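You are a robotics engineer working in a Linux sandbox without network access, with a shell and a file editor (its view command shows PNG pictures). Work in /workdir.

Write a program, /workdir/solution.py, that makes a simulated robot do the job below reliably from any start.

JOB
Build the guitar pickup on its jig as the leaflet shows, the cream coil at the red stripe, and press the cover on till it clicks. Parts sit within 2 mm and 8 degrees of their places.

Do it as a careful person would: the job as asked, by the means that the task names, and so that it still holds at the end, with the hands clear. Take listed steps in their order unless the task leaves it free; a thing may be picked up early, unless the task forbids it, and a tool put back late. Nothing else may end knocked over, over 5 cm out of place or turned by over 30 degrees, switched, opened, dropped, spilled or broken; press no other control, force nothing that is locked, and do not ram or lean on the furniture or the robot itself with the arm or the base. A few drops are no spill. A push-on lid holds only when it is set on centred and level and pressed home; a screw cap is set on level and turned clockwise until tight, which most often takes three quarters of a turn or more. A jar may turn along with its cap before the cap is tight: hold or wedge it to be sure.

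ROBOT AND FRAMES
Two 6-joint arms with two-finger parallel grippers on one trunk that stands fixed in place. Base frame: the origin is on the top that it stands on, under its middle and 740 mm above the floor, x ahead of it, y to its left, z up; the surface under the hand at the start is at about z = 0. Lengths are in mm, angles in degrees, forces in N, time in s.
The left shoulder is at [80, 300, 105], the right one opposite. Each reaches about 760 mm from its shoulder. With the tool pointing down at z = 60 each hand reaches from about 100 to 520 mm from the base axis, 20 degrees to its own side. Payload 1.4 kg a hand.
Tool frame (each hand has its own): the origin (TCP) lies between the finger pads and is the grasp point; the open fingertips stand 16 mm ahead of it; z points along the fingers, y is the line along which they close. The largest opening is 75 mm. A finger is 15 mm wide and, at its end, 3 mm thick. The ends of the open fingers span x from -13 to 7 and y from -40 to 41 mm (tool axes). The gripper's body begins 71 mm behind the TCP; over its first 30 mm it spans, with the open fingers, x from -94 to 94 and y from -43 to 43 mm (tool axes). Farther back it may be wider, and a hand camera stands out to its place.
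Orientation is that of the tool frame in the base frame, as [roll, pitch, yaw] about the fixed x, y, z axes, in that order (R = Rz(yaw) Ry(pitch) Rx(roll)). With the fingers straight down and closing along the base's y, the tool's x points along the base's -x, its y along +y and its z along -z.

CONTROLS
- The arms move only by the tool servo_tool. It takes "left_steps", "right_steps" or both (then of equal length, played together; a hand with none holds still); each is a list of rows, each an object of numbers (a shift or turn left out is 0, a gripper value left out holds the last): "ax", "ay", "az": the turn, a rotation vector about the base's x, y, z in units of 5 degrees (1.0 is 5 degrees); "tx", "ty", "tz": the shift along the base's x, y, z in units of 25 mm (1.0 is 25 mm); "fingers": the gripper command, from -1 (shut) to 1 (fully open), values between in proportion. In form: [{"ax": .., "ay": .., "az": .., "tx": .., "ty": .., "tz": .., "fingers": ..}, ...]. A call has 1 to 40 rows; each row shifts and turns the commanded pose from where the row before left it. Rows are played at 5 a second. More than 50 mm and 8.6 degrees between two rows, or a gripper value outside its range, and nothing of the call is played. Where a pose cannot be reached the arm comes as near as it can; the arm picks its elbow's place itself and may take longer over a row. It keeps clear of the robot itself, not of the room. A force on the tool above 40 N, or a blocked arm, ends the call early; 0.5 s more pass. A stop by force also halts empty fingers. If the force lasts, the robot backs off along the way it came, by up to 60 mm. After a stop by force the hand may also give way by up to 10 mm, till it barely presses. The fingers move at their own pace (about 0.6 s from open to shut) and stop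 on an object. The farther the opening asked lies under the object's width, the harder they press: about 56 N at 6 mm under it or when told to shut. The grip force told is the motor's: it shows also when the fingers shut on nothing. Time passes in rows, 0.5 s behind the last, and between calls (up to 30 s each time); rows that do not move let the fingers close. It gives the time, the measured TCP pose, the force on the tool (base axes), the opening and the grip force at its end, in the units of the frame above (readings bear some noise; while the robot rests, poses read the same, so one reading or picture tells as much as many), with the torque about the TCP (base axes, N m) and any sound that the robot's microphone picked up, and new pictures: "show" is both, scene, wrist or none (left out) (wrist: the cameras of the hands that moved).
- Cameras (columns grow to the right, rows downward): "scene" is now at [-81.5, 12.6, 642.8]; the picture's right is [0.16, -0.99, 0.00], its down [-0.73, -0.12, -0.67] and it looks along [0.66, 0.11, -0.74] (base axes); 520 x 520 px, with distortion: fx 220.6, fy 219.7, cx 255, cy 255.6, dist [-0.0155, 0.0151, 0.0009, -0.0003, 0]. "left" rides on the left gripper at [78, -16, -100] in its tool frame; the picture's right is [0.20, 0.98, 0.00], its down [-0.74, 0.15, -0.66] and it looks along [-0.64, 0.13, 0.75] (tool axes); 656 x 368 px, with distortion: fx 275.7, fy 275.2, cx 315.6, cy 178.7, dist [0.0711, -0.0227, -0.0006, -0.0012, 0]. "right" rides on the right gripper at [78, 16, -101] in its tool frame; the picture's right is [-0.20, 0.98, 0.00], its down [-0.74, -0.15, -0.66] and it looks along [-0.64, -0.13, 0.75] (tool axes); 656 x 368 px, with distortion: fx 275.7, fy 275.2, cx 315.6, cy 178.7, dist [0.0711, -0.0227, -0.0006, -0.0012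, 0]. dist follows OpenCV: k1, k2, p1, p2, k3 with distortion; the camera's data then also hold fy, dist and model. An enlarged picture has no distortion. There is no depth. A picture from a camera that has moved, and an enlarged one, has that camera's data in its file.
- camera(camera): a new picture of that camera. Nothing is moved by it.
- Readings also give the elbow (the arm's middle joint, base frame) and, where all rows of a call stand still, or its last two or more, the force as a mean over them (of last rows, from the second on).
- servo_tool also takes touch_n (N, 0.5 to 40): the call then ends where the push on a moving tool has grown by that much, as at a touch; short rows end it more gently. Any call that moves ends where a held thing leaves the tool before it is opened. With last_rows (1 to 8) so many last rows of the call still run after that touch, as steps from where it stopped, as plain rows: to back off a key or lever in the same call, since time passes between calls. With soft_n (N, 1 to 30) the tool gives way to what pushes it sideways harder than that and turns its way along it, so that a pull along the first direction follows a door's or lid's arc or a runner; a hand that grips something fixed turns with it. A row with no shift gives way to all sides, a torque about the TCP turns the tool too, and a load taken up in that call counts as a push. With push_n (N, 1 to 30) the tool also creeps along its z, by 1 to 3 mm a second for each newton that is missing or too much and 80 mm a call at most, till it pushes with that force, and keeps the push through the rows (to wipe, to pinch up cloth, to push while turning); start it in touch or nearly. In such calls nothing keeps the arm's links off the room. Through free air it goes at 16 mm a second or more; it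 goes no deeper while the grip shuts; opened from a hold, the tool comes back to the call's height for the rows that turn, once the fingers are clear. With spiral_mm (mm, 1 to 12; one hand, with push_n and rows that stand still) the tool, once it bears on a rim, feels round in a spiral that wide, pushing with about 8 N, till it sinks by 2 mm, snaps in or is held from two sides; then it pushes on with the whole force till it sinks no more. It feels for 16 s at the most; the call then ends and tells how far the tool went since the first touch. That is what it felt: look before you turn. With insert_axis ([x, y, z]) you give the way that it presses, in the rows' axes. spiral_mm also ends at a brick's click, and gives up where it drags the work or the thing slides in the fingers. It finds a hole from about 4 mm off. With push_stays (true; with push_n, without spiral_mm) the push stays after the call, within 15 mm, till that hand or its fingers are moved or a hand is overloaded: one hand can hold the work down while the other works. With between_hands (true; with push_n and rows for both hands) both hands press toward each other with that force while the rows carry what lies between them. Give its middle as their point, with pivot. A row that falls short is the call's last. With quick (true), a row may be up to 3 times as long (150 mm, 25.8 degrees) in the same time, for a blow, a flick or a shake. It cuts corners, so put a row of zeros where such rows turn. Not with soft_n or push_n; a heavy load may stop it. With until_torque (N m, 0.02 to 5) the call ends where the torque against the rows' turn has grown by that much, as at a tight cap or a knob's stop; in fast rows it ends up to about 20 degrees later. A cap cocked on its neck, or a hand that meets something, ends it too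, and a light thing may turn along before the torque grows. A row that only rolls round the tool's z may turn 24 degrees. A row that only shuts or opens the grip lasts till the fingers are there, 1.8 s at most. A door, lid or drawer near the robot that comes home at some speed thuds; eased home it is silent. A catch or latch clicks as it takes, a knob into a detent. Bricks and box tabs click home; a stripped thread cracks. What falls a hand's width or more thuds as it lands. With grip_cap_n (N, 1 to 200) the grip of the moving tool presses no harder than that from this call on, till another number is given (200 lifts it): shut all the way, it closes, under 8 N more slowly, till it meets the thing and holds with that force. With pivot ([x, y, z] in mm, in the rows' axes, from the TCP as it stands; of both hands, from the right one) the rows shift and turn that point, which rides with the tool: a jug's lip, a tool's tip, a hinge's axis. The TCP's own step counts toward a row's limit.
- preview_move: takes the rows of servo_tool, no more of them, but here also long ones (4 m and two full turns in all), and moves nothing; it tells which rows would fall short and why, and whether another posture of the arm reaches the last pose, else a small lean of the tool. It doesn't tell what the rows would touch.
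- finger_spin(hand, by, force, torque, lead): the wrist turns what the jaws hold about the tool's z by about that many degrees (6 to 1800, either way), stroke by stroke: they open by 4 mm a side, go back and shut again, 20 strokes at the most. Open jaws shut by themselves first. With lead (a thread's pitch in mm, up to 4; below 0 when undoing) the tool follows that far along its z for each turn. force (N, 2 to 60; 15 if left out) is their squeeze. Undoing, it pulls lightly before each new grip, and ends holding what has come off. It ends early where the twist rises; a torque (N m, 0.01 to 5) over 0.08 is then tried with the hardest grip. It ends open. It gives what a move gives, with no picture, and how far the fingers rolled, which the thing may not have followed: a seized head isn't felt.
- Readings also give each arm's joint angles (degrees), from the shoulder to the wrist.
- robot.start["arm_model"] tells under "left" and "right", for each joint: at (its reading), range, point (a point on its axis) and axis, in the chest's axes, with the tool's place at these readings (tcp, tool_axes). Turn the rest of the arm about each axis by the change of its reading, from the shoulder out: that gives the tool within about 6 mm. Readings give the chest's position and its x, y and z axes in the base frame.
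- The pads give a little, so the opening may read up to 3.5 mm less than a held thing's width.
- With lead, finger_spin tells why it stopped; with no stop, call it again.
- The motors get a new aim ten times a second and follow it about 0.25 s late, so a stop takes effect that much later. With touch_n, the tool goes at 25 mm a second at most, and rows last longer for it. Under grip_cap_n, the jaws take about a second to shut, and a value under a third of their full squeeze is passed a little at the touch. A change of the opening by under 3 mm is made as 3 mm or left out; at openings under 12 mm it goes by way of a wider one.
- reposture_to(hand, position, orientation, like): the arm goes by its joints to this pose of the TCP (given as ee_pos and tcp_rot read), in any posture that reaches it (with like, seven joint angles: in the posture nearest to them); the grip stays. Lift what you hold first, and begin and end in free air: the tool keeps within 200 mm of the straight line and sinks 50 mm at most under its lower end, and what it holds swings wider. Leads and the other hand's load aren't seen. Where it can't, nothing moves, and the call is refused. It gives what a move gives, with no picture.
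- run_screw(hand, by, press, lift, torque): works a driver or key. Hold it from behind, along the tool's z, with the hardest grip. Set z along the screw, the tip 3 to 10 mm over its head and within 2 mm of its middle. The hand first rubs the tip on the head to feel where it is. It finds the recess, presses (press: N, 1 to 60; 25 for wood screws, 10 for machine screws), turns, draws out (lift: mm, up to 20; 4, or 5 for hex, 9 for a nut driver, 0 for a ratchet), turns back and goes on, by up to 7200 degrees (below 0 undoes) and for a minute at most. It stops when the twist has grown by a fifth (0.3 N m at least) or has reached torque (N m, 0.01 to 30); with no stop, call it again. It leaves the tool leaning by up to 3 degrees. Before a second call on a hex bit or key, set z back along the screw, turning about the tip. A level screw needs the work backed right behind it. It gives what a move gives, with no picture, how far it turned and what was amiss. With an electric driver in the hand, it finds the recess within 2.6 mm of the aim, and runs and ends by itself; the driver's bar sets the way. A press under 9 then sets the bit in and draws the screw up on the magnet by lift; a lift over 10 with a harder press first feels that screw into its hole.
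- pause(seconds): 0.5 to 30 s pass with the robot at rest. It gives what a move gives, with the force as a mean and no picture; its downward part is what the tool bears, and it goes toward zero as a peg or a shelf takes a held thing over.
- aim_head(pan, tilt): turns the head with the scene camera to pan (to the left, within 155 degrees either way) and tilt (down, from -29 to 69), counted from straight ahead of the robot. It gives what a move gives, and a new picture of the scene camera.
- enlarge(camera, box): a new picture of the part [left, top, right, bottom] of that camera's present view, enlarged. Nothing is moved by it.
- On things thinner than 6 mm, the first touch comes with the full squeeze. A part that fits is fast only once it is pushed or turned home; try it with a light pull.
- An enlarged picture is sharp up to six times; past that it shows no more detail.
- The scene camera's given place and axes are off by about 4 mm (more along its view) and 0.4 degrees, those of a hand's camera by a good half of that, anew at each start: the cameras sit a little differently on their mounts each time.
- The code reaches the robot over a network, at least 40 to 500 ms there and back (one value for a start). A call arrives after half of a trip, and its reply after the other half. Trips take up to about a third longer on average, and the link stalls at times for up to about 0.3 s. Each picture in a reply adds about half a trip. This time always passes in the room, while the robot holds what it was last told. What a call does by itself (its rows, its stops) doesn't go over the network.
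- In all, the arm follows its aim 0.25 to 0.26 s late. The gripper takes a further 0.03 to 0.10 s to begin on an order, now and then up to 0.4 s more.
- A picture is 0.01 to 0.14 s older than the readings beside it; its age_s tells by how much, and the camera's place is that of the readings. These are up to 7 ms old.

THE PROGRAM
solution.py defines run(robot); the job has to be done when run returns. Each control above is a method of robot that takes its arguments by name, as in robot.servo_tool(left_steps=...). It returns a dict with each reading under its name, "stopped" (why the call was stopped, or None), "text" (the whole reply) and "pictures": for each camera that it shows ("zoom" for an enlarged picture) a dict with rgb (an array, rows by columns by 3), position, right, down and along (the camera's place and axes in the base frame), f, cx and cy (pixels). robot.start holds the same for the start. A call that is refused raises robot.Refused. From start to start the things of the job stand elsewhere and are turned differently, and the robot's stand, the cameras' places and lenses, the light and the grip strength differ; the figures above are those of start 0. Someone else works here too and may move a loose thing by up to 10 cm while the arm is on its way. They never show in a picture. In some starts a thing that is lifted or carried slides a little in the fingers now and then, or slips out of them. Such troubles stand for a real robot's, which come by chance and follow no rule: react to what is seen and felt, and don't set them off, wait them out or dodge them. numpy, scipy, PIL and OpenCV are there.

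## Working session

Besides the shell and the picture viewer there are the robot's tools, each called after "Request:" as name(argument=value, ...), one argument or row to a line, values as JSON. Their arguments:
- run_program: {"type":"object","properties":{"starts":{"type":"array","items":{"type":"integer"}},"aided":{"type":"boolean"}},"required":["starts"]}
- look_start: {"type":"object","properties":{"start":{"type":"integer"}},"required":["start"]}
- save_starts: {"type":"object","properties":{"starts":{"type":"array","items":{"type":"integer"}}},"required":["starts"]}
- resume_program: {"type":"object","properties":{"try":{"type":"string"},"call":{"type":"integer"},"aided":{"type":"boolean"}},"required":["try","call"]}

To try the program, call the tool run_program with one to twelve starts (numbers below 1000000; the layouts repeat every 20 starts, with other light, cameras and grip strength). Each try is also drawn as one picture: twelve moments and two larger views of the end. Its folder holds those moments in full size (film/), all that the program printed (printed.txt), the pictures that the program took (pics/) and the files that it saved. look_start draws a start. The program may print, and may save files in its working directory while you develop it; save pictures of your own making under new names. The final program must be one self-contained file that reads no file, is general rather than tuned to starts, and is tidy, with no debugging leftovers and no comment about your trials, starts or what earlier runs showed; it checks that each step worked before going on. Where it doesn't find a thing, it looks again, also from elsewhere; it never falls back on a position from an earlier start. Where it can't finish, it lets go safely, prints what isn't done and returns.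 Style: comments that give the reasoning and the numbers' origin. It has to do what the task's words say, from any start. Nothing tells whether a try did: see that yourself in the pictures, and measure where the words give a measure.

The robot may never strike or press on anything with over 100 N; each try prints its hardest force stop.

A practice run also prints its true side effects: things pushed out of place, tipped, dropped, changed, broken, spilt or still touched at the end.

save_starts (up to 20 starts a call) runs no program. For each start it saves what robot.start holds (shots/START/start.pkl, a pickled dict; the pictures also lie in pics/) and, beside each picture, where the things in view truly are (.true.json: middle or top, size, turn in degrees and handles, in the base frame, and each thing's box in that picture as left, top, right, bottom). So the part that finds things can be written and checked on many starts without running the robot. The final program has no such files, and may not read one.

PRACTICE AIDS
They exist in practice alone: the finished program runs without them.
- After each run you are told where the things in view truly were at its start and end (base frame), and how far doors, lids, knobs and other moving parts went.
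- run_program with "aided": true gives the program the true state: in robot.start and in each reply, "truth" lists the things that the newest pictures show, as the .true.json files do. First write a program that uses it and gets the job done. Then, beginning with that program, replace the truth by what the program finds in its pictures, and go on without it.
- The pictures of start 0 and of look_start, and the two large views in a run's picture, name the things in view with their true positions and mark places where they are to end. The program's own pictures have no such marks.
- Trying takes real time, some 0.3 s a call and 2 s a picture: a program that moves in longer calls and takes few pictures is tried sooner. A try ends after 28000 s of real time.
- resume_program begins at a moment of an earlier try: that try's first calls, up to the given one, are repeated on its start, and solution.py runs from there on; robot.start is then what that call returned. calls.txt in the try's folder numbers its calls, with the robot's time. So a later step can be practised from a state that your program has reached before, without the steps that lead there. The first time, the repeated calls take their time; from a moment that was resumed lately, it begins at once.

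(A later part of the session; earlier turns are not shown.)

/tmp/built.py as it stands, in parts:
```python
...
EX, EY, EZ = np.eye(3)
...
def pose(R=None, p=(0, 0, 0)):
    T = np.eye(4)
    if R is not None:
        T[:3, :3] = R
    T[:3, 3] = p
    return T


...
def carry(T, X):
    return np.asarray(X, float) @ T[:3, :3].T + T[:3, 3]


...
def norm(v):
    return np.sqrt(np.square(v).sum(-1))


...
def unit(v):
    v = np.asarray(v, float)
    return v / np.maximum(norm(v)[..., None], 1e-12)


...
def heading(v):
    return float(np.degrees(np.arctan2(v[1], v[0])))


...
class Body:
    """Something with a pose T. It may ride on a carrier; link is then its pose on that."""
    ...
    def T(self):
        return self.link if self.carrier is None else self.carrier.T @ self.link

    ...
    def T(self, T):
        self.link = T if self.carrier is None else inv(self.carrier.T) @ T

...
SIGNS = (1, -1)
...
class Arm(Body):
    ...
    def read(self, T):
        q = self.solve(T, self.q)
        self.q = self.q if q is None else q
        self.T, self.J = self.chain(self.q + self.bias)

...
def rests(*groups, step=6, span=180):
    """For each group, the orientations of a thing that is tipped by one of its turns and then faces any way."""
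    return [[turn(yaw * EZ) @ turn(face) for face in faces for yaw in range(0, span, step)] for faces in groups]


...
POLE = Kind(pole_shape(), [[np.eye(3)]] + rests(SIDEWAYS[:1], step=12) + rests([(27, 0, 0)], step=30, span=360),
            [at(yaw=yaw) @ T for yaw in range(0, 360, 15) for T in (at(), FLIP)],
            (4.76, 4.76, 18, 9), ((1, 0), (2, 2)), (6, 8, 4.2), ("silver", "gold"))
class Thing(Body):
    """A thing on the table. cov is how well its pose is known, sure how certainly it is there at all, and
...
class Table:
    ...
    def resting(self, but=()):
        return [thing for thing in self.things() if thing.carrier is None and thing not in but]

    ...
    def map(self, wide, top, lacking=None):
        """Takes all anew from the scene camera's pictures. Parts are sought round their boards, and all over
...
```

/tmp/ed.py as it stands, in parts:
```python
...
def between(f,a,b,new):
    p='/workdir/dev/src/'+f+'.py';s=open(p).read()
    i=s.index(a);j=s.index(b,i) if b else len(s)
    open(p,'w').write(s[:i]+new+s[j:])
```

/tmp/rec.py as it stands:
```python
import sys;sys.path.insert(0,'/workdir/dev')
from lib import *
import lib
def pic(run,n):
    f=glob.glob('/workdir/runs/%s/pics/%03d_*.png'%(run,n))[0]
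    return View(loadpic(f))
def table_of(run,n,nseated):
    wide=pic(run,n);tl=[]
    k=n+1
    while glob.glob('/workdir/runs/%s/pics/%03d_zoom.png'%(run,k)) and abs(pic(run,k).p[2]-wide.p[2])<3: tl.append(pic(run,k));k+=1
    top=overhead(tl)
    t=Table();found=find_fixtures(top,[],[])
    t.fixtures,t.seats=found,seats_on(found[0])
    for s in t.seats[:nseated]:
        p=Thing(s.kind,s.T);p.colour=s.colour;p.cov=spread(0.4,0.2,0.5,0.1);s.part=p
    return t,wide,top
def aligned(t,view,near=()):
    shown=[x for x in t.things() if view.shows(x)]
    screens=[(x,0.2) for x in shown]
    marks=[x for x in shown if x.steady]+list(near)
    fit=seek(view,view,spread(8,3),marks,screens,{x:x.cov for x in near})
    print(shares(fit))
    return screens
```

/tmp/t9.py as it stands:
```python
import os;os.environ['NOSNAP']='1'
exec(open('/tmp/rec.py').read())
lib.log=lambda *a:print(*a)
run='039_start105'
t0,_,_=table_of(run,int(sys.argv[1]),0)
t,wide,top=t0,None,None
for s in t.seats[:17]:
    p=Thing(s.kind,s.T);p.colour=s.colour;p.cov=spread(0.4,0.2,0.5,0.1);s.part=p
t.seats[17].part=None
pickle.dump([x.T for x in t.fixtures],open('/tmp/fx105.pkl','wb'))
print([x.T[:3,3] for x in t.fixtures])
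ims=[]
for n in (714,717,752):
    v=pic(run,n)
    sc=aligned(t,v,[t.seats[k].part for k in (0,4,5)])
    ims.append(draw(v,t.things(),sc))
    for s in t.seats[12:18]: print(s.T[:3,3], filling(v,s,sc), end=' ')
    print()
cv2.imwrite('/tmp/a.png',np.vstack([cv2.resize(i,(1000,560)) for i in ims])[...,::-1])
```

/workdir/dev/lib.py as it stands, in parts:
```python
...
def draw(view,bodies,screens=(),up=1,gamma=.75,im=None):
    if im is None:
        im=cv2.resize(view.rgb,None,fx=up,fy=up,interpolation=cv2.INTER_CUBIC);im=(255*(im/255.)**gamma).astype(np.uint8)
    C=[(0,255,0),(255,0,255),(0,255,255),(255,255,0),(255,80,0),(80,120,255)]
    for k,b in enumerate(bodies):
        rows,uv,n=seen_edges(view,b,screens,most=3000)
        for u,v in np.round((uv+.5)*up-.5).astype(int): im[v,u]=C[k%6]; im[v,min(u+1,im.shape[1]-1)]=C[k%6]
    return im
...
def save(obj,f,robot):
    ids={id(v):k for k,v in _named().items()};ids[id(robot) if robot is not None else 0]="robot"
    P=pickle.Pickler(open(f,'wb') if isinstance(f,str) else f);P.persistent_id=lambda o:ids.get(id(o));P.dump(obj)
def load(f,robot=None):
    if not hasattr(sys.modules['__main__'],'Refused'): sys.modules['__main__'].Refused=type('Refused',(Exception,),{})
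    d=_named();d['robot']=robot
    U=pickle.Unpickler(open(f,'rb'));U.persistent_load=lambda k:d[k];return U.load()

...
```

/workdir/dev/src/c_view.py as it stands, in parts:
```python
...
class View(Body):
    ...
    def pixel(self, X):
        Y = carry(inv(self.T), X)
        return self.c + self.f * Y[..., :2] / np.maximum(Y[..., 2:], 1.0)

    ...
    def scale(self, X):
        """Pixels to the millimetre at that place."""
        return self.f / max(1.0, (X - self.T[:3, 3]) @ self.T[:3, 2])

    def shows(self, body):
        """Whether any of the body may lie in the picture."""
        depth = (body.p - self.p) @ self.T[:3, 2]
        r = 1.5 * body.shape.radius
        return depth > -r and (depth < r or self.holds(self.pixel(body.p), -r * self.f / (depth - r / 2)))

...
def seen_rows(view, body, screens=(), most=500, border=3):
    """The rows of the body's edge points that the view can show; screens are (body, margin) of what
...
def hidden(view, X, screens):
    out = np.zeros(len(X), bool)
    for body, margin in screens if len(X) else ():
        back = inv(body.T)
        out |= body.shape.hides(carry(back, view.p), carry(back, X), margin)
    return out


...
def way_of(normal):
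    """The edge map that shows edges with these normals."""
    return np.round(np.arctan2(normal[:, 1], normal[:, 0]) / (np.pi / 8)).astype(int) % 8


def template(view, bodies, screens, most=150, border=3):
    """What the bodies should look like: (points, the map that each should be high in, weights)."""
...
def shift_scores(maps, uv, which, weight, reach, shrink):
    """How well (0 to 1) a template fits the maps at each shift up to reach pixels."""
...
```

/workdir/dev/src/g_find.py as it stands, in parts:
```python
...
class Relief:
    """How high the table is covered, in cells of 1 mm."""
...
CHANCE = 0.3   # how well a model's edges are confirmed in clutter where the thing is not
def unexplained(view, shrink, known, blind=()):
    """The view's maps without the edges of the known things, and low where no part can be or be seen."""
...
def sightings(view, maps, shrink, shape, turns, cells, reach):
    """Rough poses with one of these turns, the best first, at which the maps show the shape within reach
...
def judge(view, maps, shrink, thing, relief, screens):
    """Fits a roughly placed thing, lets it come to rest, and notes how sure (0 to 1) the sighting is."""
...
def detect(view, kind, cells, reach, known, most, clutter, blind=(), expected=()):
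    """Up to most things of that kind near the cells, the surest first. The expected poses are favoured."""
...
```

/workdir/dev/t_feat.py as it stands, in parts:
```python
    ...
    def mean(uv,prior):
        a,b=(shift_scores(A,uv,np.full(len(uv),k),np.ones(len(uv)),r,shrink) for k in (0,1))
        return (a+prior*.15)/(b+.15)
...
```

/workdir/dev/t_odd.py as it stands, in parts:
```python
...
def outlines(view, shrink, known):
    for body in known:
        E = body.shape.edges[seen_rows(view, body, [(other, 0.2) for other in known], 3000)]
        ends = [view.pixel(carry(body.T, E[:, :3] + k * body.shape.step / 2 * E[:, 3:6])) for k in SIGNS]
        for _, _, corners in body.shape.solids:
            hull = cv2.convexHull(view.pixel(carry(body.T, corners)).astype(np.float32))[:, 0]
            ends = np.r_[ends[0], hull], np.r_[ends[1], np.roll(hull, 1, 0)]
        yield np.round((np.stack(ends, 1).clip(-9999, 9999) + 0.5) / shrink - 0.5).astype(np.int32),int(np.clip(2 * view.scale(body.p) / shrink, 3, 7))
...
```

```bash
cd /workdir/dev; python3 /tmp/t9.py 6 2>&1 | tail -20
```

```text
[array([ 248.32, -120.  ,   -0.  ]), array([ 253.35, -325.04,   -0.  ]), array([252.8 ,  84.95,  -0.  ])]
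jig 0.78/173 baseplate 0.74/74 bobbin 0.77/200 bobbin 0.73/258
[257.02 -95.26  42.55] gold [ 257.05 -105.26   42.56] gold [ 257.08 -115.26   42.57] gold [ 257.11 -125.26   42.58] glare [ 257.14 -135.26   42.59] glare    filling 0.33 1.19 0.43
[ 257.17 -145.26   42.61] gold 
jig 0.65/151 pole_board 0.70/22 coil_board 0.80/45 baseplate 0.80/112 bobbin 0.77/287 bobbin 0.73/155
[256.75 -95.43  42.49] gold [ 256.75 -105.43   42.5 ] gold [ 256.75 -115.43   42.52] gold [ 256.75 -125.43   42.53] gold [ 256.75 -135.43   42.55] gold    filling 0.48 1.51 0.13
[ 256.75 -145.43   42.56] gold 
jig 0.75/174 coil_board 0.53/20 baseplate 0.67/95 bobbin 0.70/283 bobbin 0.71/198
[257.19 -95.6   42.48] gold [ 257.18 -105.6    42.5 ] gold [ 257.17 -115.6    42.52] gold [ 257.17 -125.6    42.54] gold [ 257.16 -135.6    42.56] gold    filling 0.54 1.05 0.24
[ 257.15 -145.6    42.58] gold 
```

View /tmp/a.png

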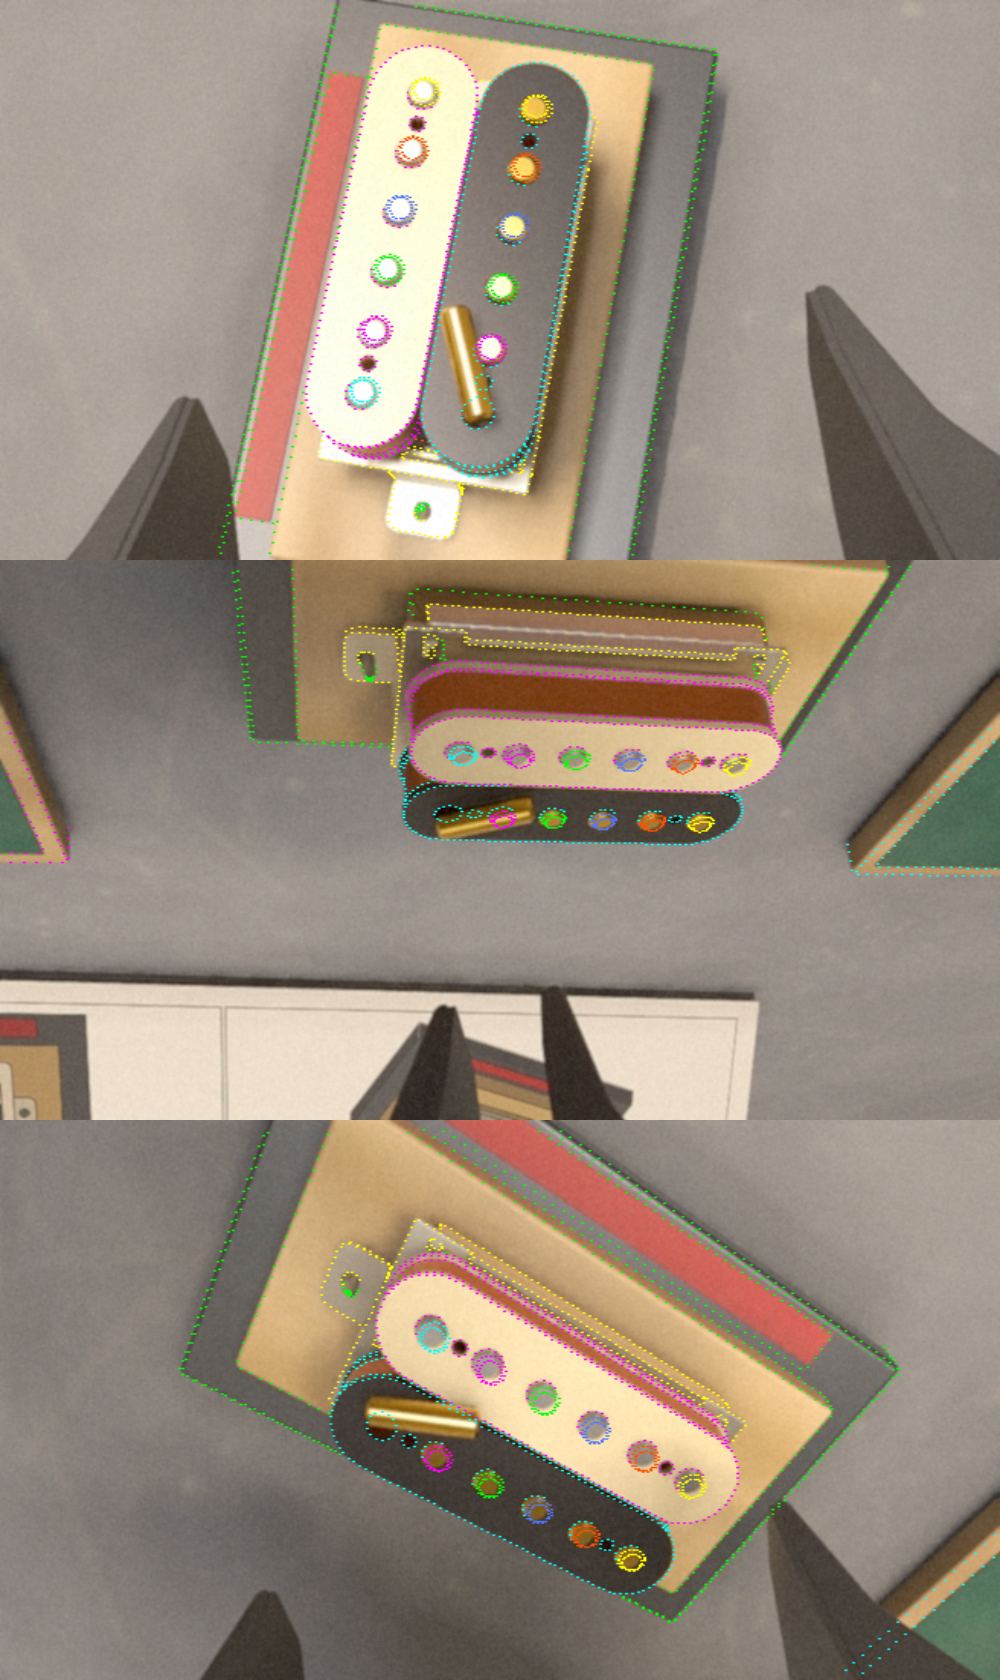

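```bash
cd /workdir/dev; cat > /tmp/t10.py <<'EOF'
import os;os.environ['NOSNAP']='1'
exec(open('/tmp/rec.py').read())
lib.log=lambda *a:print(*a)
run='039_start105'
t,wide,top=table_of(run,6,17)
t.map(wide,top);t.loose=[]
for n in (714,717,752):
    v=pic(run,n)
    sc=aligned(t,v,[t.seats[k].part for k in (0,4,5)])
    os.environ['V']='1'
    s=t.seats[17]
    for place,reach,most in ((s.T[:3,3]+11*EZ,22,1),(np.array([253.,-125,15]),55,4)):
        print('== pic',n,place,reach)
        for f in detect(v,POLE,[place],reach,t.resting(),most,t.clutter): print('FOUND',f.p,f.T[:3,2],f.sure,f.colour)
    os.environ['V']=''
EOF
python3 /tmp/t10.py 2>&1 | grep -v streak | awk '/^==|FOUND|jig|MAP/ || $NF>0.38' | cut -c1-150 | head -70
```

```text
MAP co 0.78 pog0.81 pog0.72 pog0.70
jig 0.78/173 baseplate 0.74/74 bobbin 0.77/200 bobbin 0.73/258
== pic 714 [ 257.17 -145.26   53.61] 22
      [ 253.58 -135.95   59.97] [0. 0. 1.] 0.45 0.38 0.99 True 0.41
      [ 260.82 -130.44   52.92] [-0.  1.  0.] 0.36 0.50 1.00 True 0.40
FOUND [ 253.58 -135.95   59.97] [-0. -0.  1.] 0.40623316583827795 gold
== pic 714 [ 253. -125.   15.] 55
      [ 254.01 -136.51   59.98] [-0. -0.  1.] 0.41 0.37 1.00 True 0.39
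FOUND [ 254.01 -136.51   59.98] [0. 0. 1.] 0.3855847331758233 gold
jig 0.65/151 pole_board 0.70/22 coil_board 0.80/45 baseplate 0.80/112 bobbin 0.77/287 bobbin 0.73/155
== pic 717 [ 256.75 -145.43   53.56] 22
== pic 717 [ 253. -125.   15.] 55
jig 0.75/174 coil_board 0.53/20 baseplate 0.67/95 bobbin 0.70/283 bobbin 0.71/198
== pic 752 [ 257.15 -145.6    53.58] 22
== pic 752 [ 253. -125.   15.] 55
FOUND [259.44 -45.71   2.37] [0.51 0.86 0.  ] 0.36349482324992544 silver
```

```bash
cd /workdir/dev; python3 /tmp/t10.py 2>&1 | sed -n '/pic 752/,$p' | cut -c1-150 | head -50
```

```text
== pic 752 [ 257.15 -145.6    53.58] 22
      [ 258.3  -158.87   30.7 ] [ 0. -0.  1.] 0.20 0.22 1.00 True 0.21
      [ 237.76 -155.67   58.99] [0. 0. 1.] 0.31 0.18 0.99 True 0.23
      [ 245.02 -155.57   41.63] [0. 0. 1.] 0.33 0.16 0.83 True 0.22
      [ 232.72 -138.59   59.59] [-0. -0.  1.] 0.37 0.22 1.00 True 0.27
      [ 251.25 -159.13   36.13] [-0.  0.  1.] 0.22 0.15 0.97 True 0.17
      [ 252.6  -159.1    32.64] [-0.  0.  1.] 0.20 0.15 0.97 True 0.17
      [ 248.3 -129.6   59.6] [ 0. -0.  1.] 0.40 0.20 1.00 True 0.27
      [ 232.71 -147.33   59.6 ] [-0. -0.  1.] 0.34 0.22 1.00 True 0.26
     streak 0.29 0.19
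      [ 251.46 -139.02   52.98] [-0.  1. -0.] 0.37 0.29 1.00 True 0.26
     streak 0.25 0.15
      [ 249.34 -141.36   53.  ] [0. 1. 0.] 0.44 0.25 1.00 True 0.27
     streak 0.21 -0.03
      [ 247.98 -149.16   52.9 ] [0. 1. 0.] 0.36 0.21 1.00 True 0.21
     streak 0.15 0.03
      [ 264.58 -163.66   24.08] [ 0.  1. -0.] 0.19 0.15 1.00 True 0.11
     streak 0.18 0.14
      [ 256.1  -162.34   52.27] [0. 1. 0.] 0.39 0.18 1.00 False 0.00
     streak 0.18 0.20
      [ 270.41 -162.92   24.09] [0. 1. 0.] 0.40 0.20 0.93 True 0.22
     streak 0.18 0.10
      [ 245.33 -155.47   35.18] [0. 1. 0.] 0.38 0.18 0.79 True 0.20
      [ 235.4  -137.28   59.95] [0.02 0.33 0.94] 0.68 0.30 1.00 False 0.13
      [ 244.91 -138.9    59.28] [0.02 0.47 0.88] 0.40 0.23 1.00 False 0.00
      [ 245.29 -136.88   59.36] [-0.04  0.43  0.9 ] 0.45 0.28 1.00 False 0.05
      [ 248.84 -143.01   59.44] [-0.03  0.45  0.89] 0.64 0.21 1.00 False 0.06
      [ 235.42 -146.67   60.25] [0.1  0.31 0.94] 0.66 0.30 1.00 False 0.13
      [ 252.99 -128.99   59.31] [-0.04  0.46  0.89] 0.30 0.24 1.00 False -0.03
== pic 752 [ 253. -125.   15.] 55
      [249.22 -57.8   22.64] [-0.  0.  1.] 0.36 0.12 1.00 True 0.20
      [249.89 -56.66  20.98] [-0.  0.  1.] 0.34 0.13 0.89 True 0.20
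      [254.29 -49.42   9.  ] [-0.  0.  1.] 0.36 0.14 0.92 True 0.21
      [248.69 -66.55  29.73] [ 0. -0.  1.] 0.20 0.09 0.91 True 0.14
      [251.5  -62.15  22.65] [ 0. -0.  1.] 0.19 0.09 0.92 True 0.13
      [256.61 -54.25   9.  ] [ 0. -0.  1.] 0.18 0.12 0.74 True 0.16
      [258.41 -47.27   9.  ] [ 0. -0.  1.] 0.33 0.38 1.00 True 0.36
      [274.4  -36.11   9.  ] [-0.  0.  1.] 0.24 0.22 1.00 True 0.22
      [261.68 -41.73   9.  ] [-0.  0.  1.] 0.35 0.30 1.00 True 0.32
      [279.91 -29.74   9.  ] [-0.  0.  1.] 0.24 0.19 1.00 True 0.21
      [ 347.4  -135.52    9.  ] [0. 0. 1.] 0.28 0.09 1.00 True 0.15
      [238.98 -71.13  30.7 ] [-0.  0.  1.] 0.23 0.20 1.00 True 0.21
      [ 330.77 -147.49    9.  ] [-0. -0.  1.] 0.20 0.16 1.00 True 0.17
      [ 233.65 -138.39   59.6 ] [-0. -0.  1.] 0.22 0.17 1.00 True 0.19
      [ 344.38 -128.67    9.  ] [ 0. -0.  1.] 0.20 0.11 1.00 True 0.14
      [ 339.91 -137.86    9.  ] [-0.  0.  1.] 0.20 0.07 1.00 True 0.11
      [ 238.99 -155.41   58.99] [-0. -0.  1.] 0.21 0.19 0.97 True 0.20
      [ 245.9  -155.57   41.63] [-0. -0.  1.] 0.34 0.18 0.86 True 0.23
      [ 238.32 -181.23   22.65] [-0. -0.  1.] 0.29 0.12 1.00 True 0.17
      [ 233.37 -129.12   59.61] [ 0. -0.  1.] 0.18 0.13 1.00 True 0.15
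```

```bash
cd /workdir/dev; cat > /tmp/t11.py <<'EOF'
import os;os.environ['NOSNAP']='1'
exec(open('/tmp/rec.py').read())
lib.log=lambda *a:print(*a)
run='039_start105'
t,wide,top=table_of(run,6,17)
t.map(wide,top);t.loose=[]
ims=[]
for n in (714,717,752):
    v=pic(run,n)
    sc=aligned(t,v,[t.seats[k].part for k in (0,4,5)])
    s=t.seats[17];c=s.T[:3,3]+11*EZ
    shrink=max(1, round(v.scale(c)*0.55));print('shrink',shrink,v.scale(c))
    maps=unexplained(v,shrink,t.resting())
    Ts=sightings(v,maps,shrink,POLE.shape,POLE.rests[1],[c],22)[:6]
    th=[Thing(POLE,T) for T in Ts]
    for x in th: print(x.p,heading(x.T[:3,2]))
    u,w=v.pixel(c).astype(int)*3
    a=draw(v,th[:3],(),3)[max(0,w-220):w+180,max(0,u-250):u+280]
    rel=Relief(t.resting())
    for x in th: judge(v,maps,shrink,x,rel,sc);print('  ->',x.p,heading(x.T[:3,2]),x.sure)
    b=draw(v,th[:3],(),3)[max(0,w-220):w+180,max(0,u-250):u+280]
    m=cv2.resize((maps[:8].max(0)*255).astype(np.uint8),tuple(v.size*3),interpolation=cv2.INTER_NEAREST)[max(0,w-220):w+180,max(0,u-250):u+280]
    ims.append(np.hstack([cv2.resize(i,(530,400)) for i in (a,b,np.dstack([m]*3))]))
cv2.imwrite('/tmp/a.png',np.vstack(ims)[...,::-1])
EOF
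python3 /tmp/t11.py 2>&1 | cut -c1-150 | head -70
```

```text
MAP co 0.78 pog0.81 pog0.72 pog0.70
jig 0.78/173 baseplate 0.74/74 bobbin 0.77/200 bobbin 0.73/258
shrink 2 4.375141610833257
[ 261.34 -135.02   53.61] 6.000000000000005
[ 278.09 -137.83   53.61] 6.000000000000005
[ 260.75 -131.76   53.61] 6.000000000000005
[ 277.98 -142.57   53.61] -6.0
[ 277.76 -151.96   53.61] -6.0
[ 260.95 -137.95   53.61] 6.000000000000005
  -> [ 261.71 -135.63   53.85] 7.6938096797407685 0.37790472821859394
  -> [ 278.56 -129.66   24.08] 3.281754379671254 0.07364583635020176
  -> [ 260.82 -130.44   52.92] 8.721070430680935 0.4026997114738526
  -> [ 278.39 -136.37   24.09] -4.365611848409625 0.07988906098592934
  -> [ 278.14 -147.55   24.09] -4.241795027171873 0.06863726515291045
  -> [ 261.05 -137.98   52.99] 6.9959209808447085 0.33678378779315554
jig 0.65/151 pole_board 0.70/22 coil_board 0.80/45 baseplate 0.80/112 bobbin 0.77/287 bobbin 0.73/155
shrink 2 3.5264278931028765
[ 249.98 -140.15   53.56] 78.00000000000001
[ 254.59 -139.43   53.56] -90.0
[ 259.31 -135.15   53.56] -18.000000000000004
[ 254.96 -124.77   53.56] 53.99999999999999
[ 248.47 -146.45   53.56] 78.00000000000001
[ 261.06 -127.01   53.56] 29.999999999999993
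  -> [ 321.29 -124.13    2.38] 76.57956174787032 0.25
  -> [ 254.08 -139.36   53.53] -86.53116268850447 0.30775440563315715
  -> [ 258.3  -135.91   53.98] -16.549223666467846 0.1911156348931914
  -> [ 330.26 -101.03    2.38] 58.03251680598124 0.25
  -> [ 318.97 -133.46    2.38] 77.31318079716029 0.25
  -> [ 262.5  -127.05   52.87] 30.864164196608478 0.1427754503027785
jig 0.75/174 coil_board 0.53/20 baseplate 0.67/95 bobbin 0.70/283 bobbin 0.71/198
shrink 2 4.027246101676917
[ 251.12 -138.68   53.58] -42.0
[ 248.92 -141.99   53.58] -54.0
[ 247.   -149.29   53.58] 78.00000000000001
[ 251.47 -163.05   53.58] -54.0
[ 254.84 -162.23   53.58] -90.0
[ 238.22 -155.89   53.58] 17.999999999999996
  -> [ 251.46 -139.02   52.98] -38.25186300661694 0.2632043042942932
  -> [ 249.34 -141.36   53.  ] -51.10964505568723 0.2666985964125329
  -> [ 247.98 -149.16   52.9 ] 77.76832878171666 0.20623221286435733
  -> [ 264.58 -163.66   24.08] -53.57186088675021 0.11067317510266987
  -> [ 270.41 -162.92   24.09] -90.30998965499202 0.2199282671331732
  -> [ 245.33 -155.47   35.18] 13.785160439816147 0.20301461997458703
```

View /tmp/a.png

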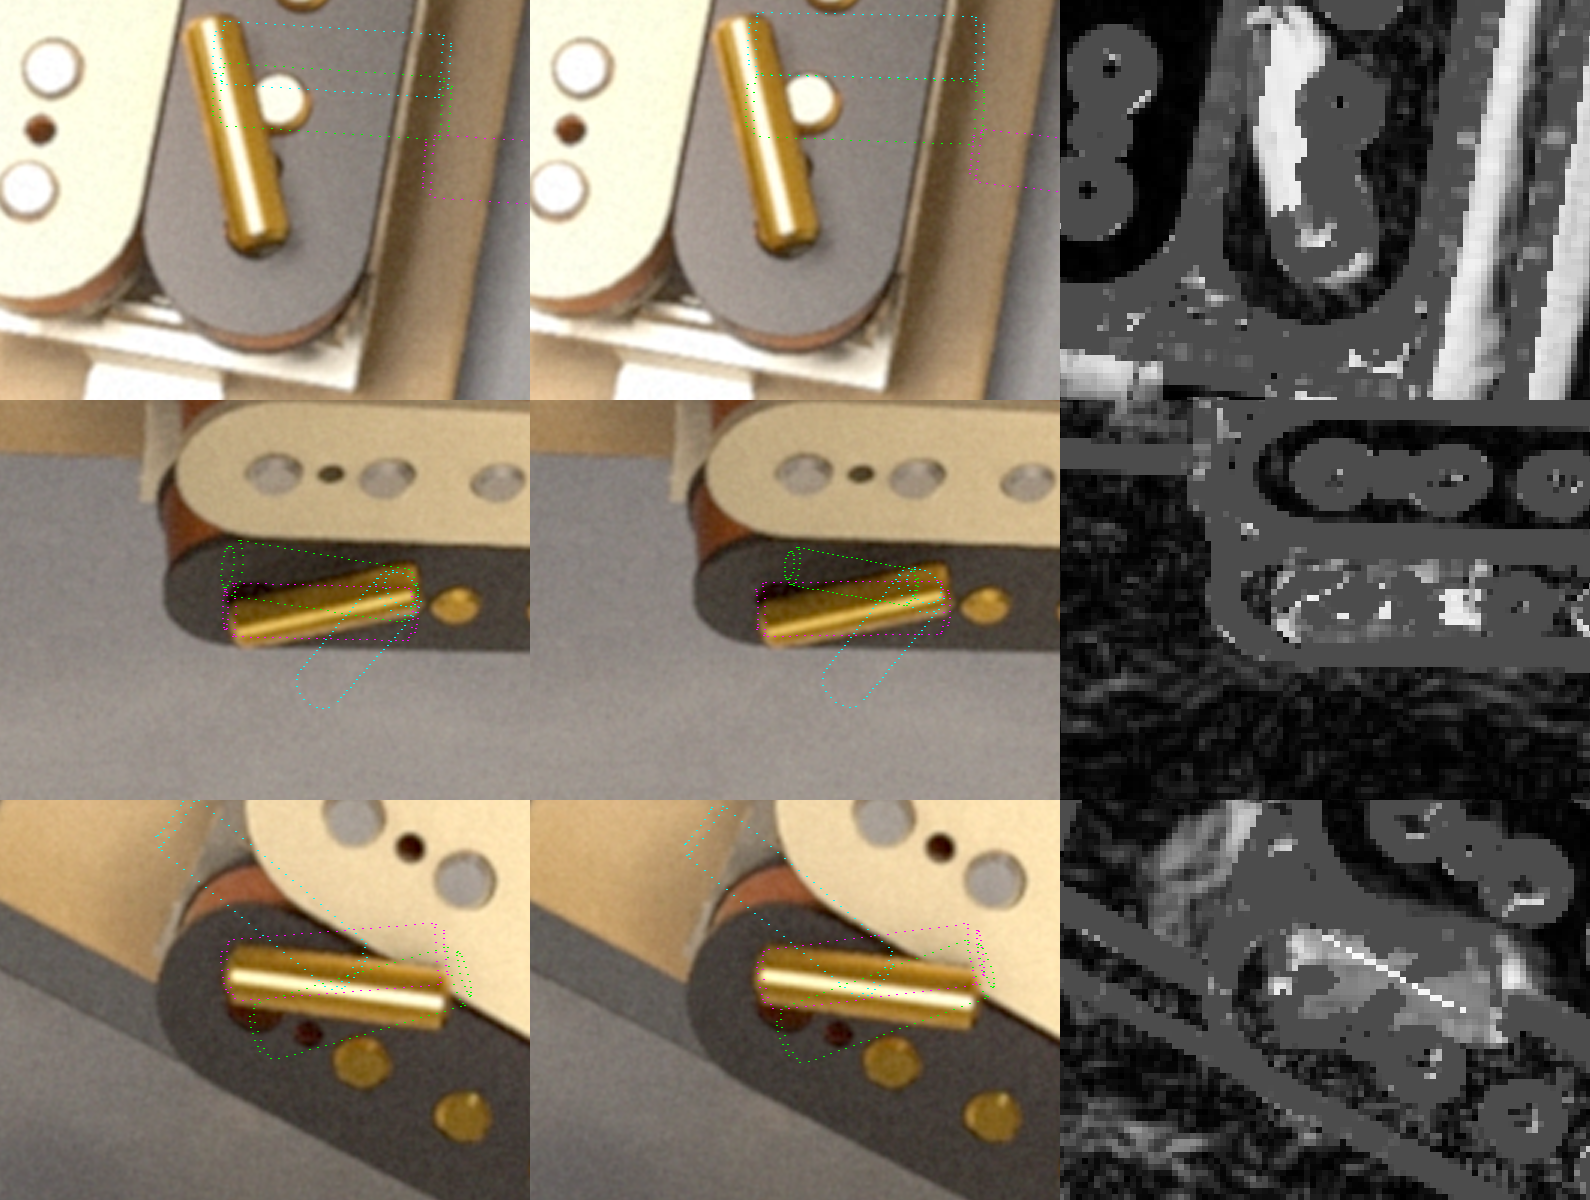

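```bash
cd /workdir/dev; sed -n '/^class Shape/,/^class Body/p' src/a_geom.py; cat ed.py; cat /tmp/t4.py; ls /workdir/runs/03[4-8]*/o/*.pkl | sed 's/.*_//' | grep -v "^start" | sort | uniq -c | sort -rn | head
```

```text
class Shape:
    """Convex solids (which hide things and are kept clear of) and points along visible edges.

    An edge point has its place, its direction, the normals of the two faces that meet there, a
    weight, whether the edge is smooth (it then shows only as part of the outline) and the edge's number.
    A patch is a point on a face with the colour that it has."""

    def __init__(self, step):
        self.step, self.solids, self.balls, self.radius = step, [], np.zeros((0, 4)), 0.0
        self.edges, self.corners, self.patches = np.zeros((0, 15)), np.zeros((0, 3)), np.zeros((0, 4))

    def _edge(self, a, b, n1, n2, weight, smooth):
        length = norm(b - a)
        n = max(1, int(length / self.step + 0.47))
        X = a + (np.arange(n)[:, None] + 0.5) / n * (b - a)
        rest = np.r_[unit(b - a), n1, n2, weight * min(1.0, length / self.step), smooth, len(self.edges)]
        self.edges = np.r_[self.edges, np.c_[X, np.tile(rest, (n, 1))]]

    def body(self, *rings, weight=1.0, solid=True, skip=()):
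        """A convex body through level outlines, lowest first; rings in skip show no edge."""
        n = len(rings[0])
        sides = []
        for lo, hi in zip(rings, rings[1:]):
            sides.append(unit(cross(np.roll(hi, -1, 0) - lo, hi - np.roll(lo, -1, 0))))
        faces = [np.tile(-EZ, (n, 1))] + sides + [np.tile(EZ, (n, 1))]
        for k, ring in enumerate(rings if weight else ()):
            for i in range(n):
                if k not in skip:
                    n1, n2 = faces[k][i], faces[k + 1][i]
                    self._edge(ring[i], ring[(i + 1) % n], n1, n2, weight, n1 @ n2 > 0.9)
                if k and norm(ring[i] - rings[k - 1][i]) > 1.75:
                    n1, n2 = faces[k][i - 1], faces[k][i]
                    self._edge(rings[k - 1][i], ring[i], n1, n2, weight, n1 @ n2 > 0.8)
        V = np.vstack(rings)
        self.corners = np.r_[self.corners, V]
        self.radius = float(norm(self.corners).max())
        if solid:
            A = np.vstack(sides + [-EZ, EZ])
            self.solids.append((A, (A @ V.T).max(1), V))
            self.balls = np.r_[self.balls, [[*(V.max(0) + V.min(0)) / 2, norm(np.ptp(V, axis=0)) / 2]]]
        return self

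    def block(self, length, width, z0, z1, x=0.0, y=0.0, **how):
        return self.body(rect(length, width, z0, x=x, y=y), rect(length, width, z1, x=x, y=y), **how)

    def line(self, a, b, n1, n2, weight=1.0):
        self._edge(a, b, n1, n2, weight, False)

    def mark(self, ring, normal=EZ, weight=1.0):
        """A closed line on a face: a hole's rim or a painted patch."""
        for a, b in zip(ring, np.roll(ring, -1, 0)):
            self.line(a, b, normal, normal, weight)
        return self

    def paint(self, ring, colour):
        """Patches of that colour along a closed line."""
        for a, b in zip(ring, np.roll(ring, -1, 0)):
            X = np.linspace(a, b, int(norm(b - a) / (1.5 * self.step)) + 1, endpoint=False)
            self.patches = np.r_[self.patches, np.c_[X + 0.1 * EZ, np.full(len(X), colour)]]
        return self

    def gap(self, X):
        """Distance of points from the solids, below 0 inside (too small off edges and corners)."""
        return np.min([(X @ A.T - b).max(1) for A, b, _ in self.solids], axis=0)

    def hides(self, eye, X, margin):
        """Which points lie behind a solid, as seen from the eye; the solids are grown by margin."""
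        D = X - eye
        hidden = np.zeros(len(X), bool)
        middles = self.balls[:, :3] - eye
        grazed = norm(middles) ** 2 - (unit(D) @ middles.T) ** 2 < (self.balls[:, 3] + 2 + margin) ** 2
        for k in np.flatnonzero(grazed.any(0)):
            A, b, near = *self.solids[k][:2], grazed[:, k] & ~hidden
            rate = D[near] @ A.T
            rate[np.abs(rate) < 1e-9] = 1e-9
            t = (b + margin - A @ eye) / rate
            hidden[near] = np.where(rate < 0, t, 0).max(1) < np.where(rate > 0, t, 1).min(1).clip(None, 1)
        return hidden


class Body:
def sub(f,a,b,n=1):
    p='/workdir/dev/src/'+f+'.py';s=open(p).read()
    assert s.count(a)>=1,(f,a[:60],'missing')
    assert n==0 or s.count(a)==n,(f,a[:60],s.count(a))
    open(p,'w').write(s.replace(a,b))
def between(f,a,b,new):
    p='/workdir/dev/src/'+f+'.py';s=open(p).read()
    i=s.index(a);j=s.index(b,i) if b else len(s)
    open(p,'w').write(s[:i]+new+s[j:])
import sys; sys.path.insert(0,'/workdir/dev')
import os;os.environ['NOSNAP']='1'
from lib import *
import lib
from multiprocessing import Pool
def one(f):
    lib._log[0]=open('/dev/null','w')
    d=load(f);job,arm,seat=d[0],d[1],d[-1]
    if seat.kind is not POLE: return
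    if len(d)==4: part=d[2]
    else: part=Thing(POLE,seat.T);part.colour=seat.colour
    n=len(job.table.seated());job.recount();t=time.time()
    ok=job.locate(part,seat)
    return f[5:-4],job.table.seats.index(seat),n-len(job.table.seated()),ok,bool(seat.holds(part)),(part.p-seat.T[:3,3]).round(1).tolist(),round(float(part.T[2,2]),2),round(angle(job.view.p-seat.T[:3,3],EZ)),round(time.time()-t,1)
if __name__=='__main__':
    with Pool(2) as P: R=[r for r in P.map(one,sorted(glob.glob('runs/03[3-5]*/o/*placed.pkl')+glob.glob('runs/03[3-5]*/o/*astray.pkl'))) if r]
    print(len(R))
    for r in R:
        if r[2] or not(r[3] and r[4]): print(*r)
    521 placed.pkl
    425 inspect.pkl
    229 sweep.pkl
    119 survey.pkl
     66 astray.pkl
```

```bash
cd /workdir/dev; cp -r src /tmp/src_v1b; python3 - <<'EOF'
from ed import *
between('g_find','def unexplained(','        lines = np.round(','''def outline_of(view, body, others):
    """The ends of short lines along the body's visible edges, and along what shows of its solids' outlines."""
    E = body.shape.edges[seen_rows(view, body, [(other, 0.2) for other in others], 3000)]
    ends = [carry(body.T, E[:, :3] + k * body.shape.step / 2 * E[:, 3:6]) for k in SIGNS]
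    rims = []
    for _, _, corners in body.shape.solids:
        X = carry(body.T, corners)
        X = X[cv2.convexHull(view.pixel(X).astype(np.float32), returnPoints=False)[:, 0]]
        X = np.vstack([np.linspace(a, b, int(norm(b - a) / 3) + 1, False) for a, b in zip(X, np.roll(X, -1, 0))])
        rims.append(np.stack([X, np.roll(X, -1, 0)]))
    rims = np.hstack(rims)
    # Where one thing rests on another, an error of 0.7 mm is not to hide the line between them.
    X = rims.mean(0) + 0.7 * unit(view.p - rims.mean(0))
    return view.pixel(np.hstack([ends, rims[:, ~hidden(view, X, [(other, -0.08) for other in others])]]))


def unexplained(view, shrink, known, blind=()):
    """The view's maps without the edges of the known things, and low where no part can be or be seen."""
    maps = view.maps(shrink, blind, CHANCE / 2)
    known = [body for body in known if view.shows(body)]
    masks = np.zeros((8,) + maps.shape[1:], np.uint8)
    for body in known:
        ends = outline_of(view, body, known)
        way = way_of((ends[1] - ends[0])[:, ::-1] * [1, -1])
''')
EOF
sed -n '/^def unexplained/,/^def sightings/p' src/g_find.py; time python3 /tmp/t11.py 2>&1 | cut -c1-150 | head -70
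```

```text
def unexplained(view, shrink, known, blind=()):
    """The view's maps without the edges of the known things, and low where no part can be or be seen."""
    maps = view.maps(shrink, blind, CHANCE / 2)
    known = [body for body in known if view.shows(body)]
    masks = np.zeros((8,) + maps.shape[1:], np.uint8)
    for body in known:
        ends = outline_of(view, body, known)
        way = way_of((ends[1] - ends[0])[:, ::-1] * [1, -1])
        lines = np.round((np.stack(ends, 1).clip(-9999, 9999) + 0.5) / shrink - 0.5).astype(np.int32)
        thickness = int(np.clip(2 * view.scale(body.p) / shrink, 3, 7))
        for k, mask in enumerate(masks):
            cv2.polylines(mask, lines[(way - k + 1) % 8 < 3], False, 1, thickness)
    maps[:8] = np.where(masks, np.minimum(maps[:8], CHANCE), maps[:8])
    maps[:, cv2.resize(view.foreign, maps.shape[:0:-1], interpolation=cv2.INTER_NEAREST) > 0] = 0
    return maps


def sightings(view, maps, shrink, shape, turns, cells, reach):
MAP co 0.78 pog0.81 pog0.72 pog0.70
jig 0.78/173 baseplate 0.74/74 bobbin 0.77/200 bobbin 0.73/258
shrink 2 4.375141610833257
[ 261.34 -135.02   53.61] 6.000000000000005
[ 278.09 -137.83   53.61] 6.000000000000005
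[ 260.75 -131.76   53.61] 6.000000000000005
[ 277.98 -142.57   53.61] -6.0
[ 277.76 -151.96   53.61] -6.0
[ 260.95 -137.95   53.61] 6.000000000000005
  -> [ 261.71 -135.63   53.85] 7.6938096797407685 0.37790472821859394
  -> [ 278.56 -129.66   24.08] 3.281754379671254 0.07364583635020176
  -> [ 260.82 -130.44   52.92] 8.721070430680935 0.4026997114738526
  -> [ 278.39 -136.37   24.09] -4.365611848409625 0.0762273387613621
  -> [ 278.14 -147.55   24.09] -4.241795027171873 0.06863726515291045
  -> [ 261.05 -137.98   52.99] 6.9959209808447085 0.33678378779315554
jig 0.65/151 pole_board 0.70/22 coil_board 0.80/45 baseplate 0.80/112 bobbin 0.77/287 bobbin 0.73/155
shrink 2 3.5264278931028765
[ 252.69 -139.16   53.56] -66.0
[ 249.95 -139.6    53.56] 78.00000000000001
[ 254.96 -124.77   53.56] 53.99999999999999
[ 261.06 -127.01   53.56] 29.999999999999993
[ 257.04 -127.87   53.56] 29.999999999999993
[ 253.01 -146.45   53.56] -90.0
  -> [ 255.04 -138.78   52.99] -66.03156349814269 0.38379710696748875
  -> [ 251.04 -139.47   52.88] 80.39846649561288 0.3207201468690195
  -> [ 330.26 -101.03    2.38] 58.03251680598124 0.25
  -> [ 262.5  -127.05   52.87] 30.864164196608478 0.17897129872099876
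  -> [ 258.64 -127.52   53.  ] 31.55746443356193 0.20019978593050552
  -> [ 328.43 -131.63    2.38] -88.98638967228412 0.25
jig 0.75/174 coil_board 0.53/20 baseplate 0.67/95 bobbin 0.70/283 bobbin 0.71/198
shrink 2 4.027246101676917
[ 250.74 -141.07   53.58] -66.0
[ 252.81 -145.48   53.58] -66.0
[ 247.19 -148.68   53.58] -90.0
[ 258.5  -130.82   53.58] 17.999999999999996
[ 255.6  -127.13   53.58] 42.0
[ 251.95 -123.3    53.58] 65.99999999999999
  -> [ 250.93 -140.56   52.91] -66.3842981025821 0.5264715723893343
  -> [ 253.11 -145.42   52.9 ] -65.35340159757959 0.40729833726364223
  -> [ 248.36 -148.45   52.9 ] -88.48454262580736 0.24180025768856184
  -> [ 258.3  -130.81   52.9 ] 19.098829199812904 0.1931884460433697
  -> [ 255.64 -126.99   53.99] 41.41506178300862 0.18119185205342914
  -> [ 252.14 -123.22   53.35] 63.887638352181106 0.2210672728217956
real	0m17.698s
user	0m16.334s
sys	0m0.764s
```

View /tmp/a.png

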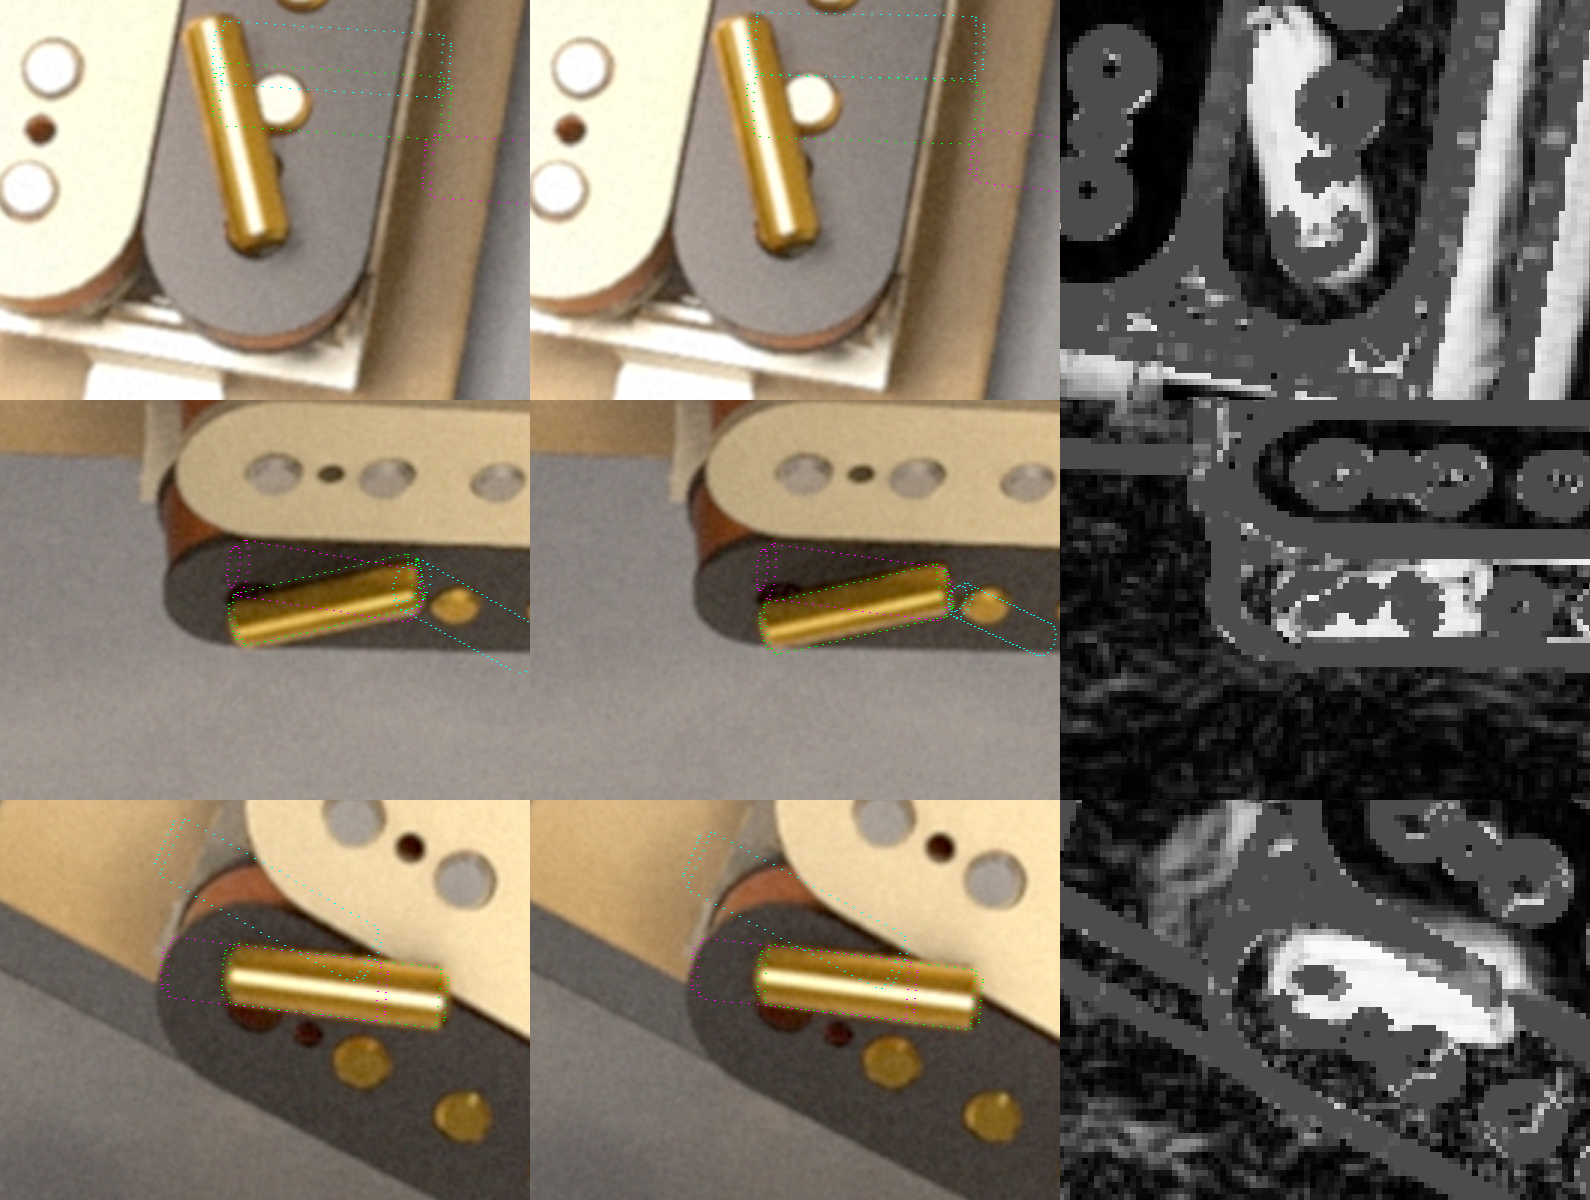

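```bash
cd /workdir/dev; cat > /tmp/t12.py <<'EOF'
import os;os.environ['NOSNAP']='1'
exec(open('/tmp/rec.py').read())
run='039_start105'
if not os.path.exists('/tmp/t105.pkl'):
    t,wide,top=table_of(run,6,17)
    t.map(wide,top);t.loose=[];save(t,'/tmp/t105.pkl',None)
t=load('/tmp/t105.pkl')
v=pic(run,714)
sc=aligned(t,v,[t.seats[k].part for k in (0,4,5)])
s=t.seats[17];c=s.T[:3,3]+11*EZ
maps=unexplained(v,2,t.resting())
for R in POLE.rests[1]:
    b=Body(pose(R,c),POLE.shape);r=22*v.scale(c)
    X,which,weight=template(v,[b],(),70,-r)
    S=shift_scores(maps,v.pixel(X),which,weight,r,2)
    print(round(heading(R[:,2])),len(X),weight.sum().round(1),np.bincount(which,weight,8).round(1),S.max().round(2))
EOF
python3 /tmp/t12.py; sed -n '/^def pole_shape/,/^$/p' src/b_parts.py
```

```text
jig 0.78/173 baseplate 0.74/74 bobbin 0.77/200 bobbin 0.73/258
-90 70 50.1 [19.3  2.6  0.   1.8 10.6 13.2  2.6  0. ] 0.36
-78 70 50.1 [19.3  2.6  0.   5.4 14.8  5.4  2.6  0. ] 0.34
-66 70 49.9 [ 0.   2.6  2.  13.2  8.6  2.6  1.  19.8] 0.46
-54 70 49.9 [ 1.   1.6  6.4 15.8  3.4  0.8  1.  19.8] 0.41
-42 70 50.1 [ 0.   4.4 15.   8.8  0.   2.6 19.3  0. ] 0.25
-30 70 50.1 [ 0.   9.8 14.8  3.6  0.   2.6 19.3  0. ] 0.29
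-18 70 49.7 [ 4.4 16.7  8.   0.   0.  19.8  0.8  0. ] 0.43
-6 70 49.3 [ 7.4 18.8  1.   0.   0.  22.   0.   0. ] 0.47
6 70 49.3 [22.7  2.8  0.   0.  22.   0.   0.   1.8] 0.49
18 70 49.1 [19.   1.8  0.   0.  22.   0.   0.   6.2] 0.48
30 70 49.1 [ 3.6  0.   0.  22.   0.   0.   1.8 21.7] 0.39
42 70 48.4 [ 0.   0.   0.  23.1  0.   0.   2.8 22.5] 0.36
54 70 48.4 [ 0.   0.  23.1  0.   0.   0.  23.5  1.8] 0.3
66 70 49.3 [ 0.   0.  22.   0.   1.  12.6 12.6  1. ] 0.3
78 70 49.9 [ 0.  21.4  0.   1.   3.6 19.3  3.6  1. ] 0.38
def pole_shape():
    s = Shape(0.7).body(*(circle(r, z) for r, z in ((1.8, -9), (2.38, -8.38), (2.38, 8.38), (1.8, 9))))
    s.edges[np.abs(s.edges[:, 2]) < 8.3, 12] = 0.55   # its side mirrors what is round it, so its ends show best
    return s
```

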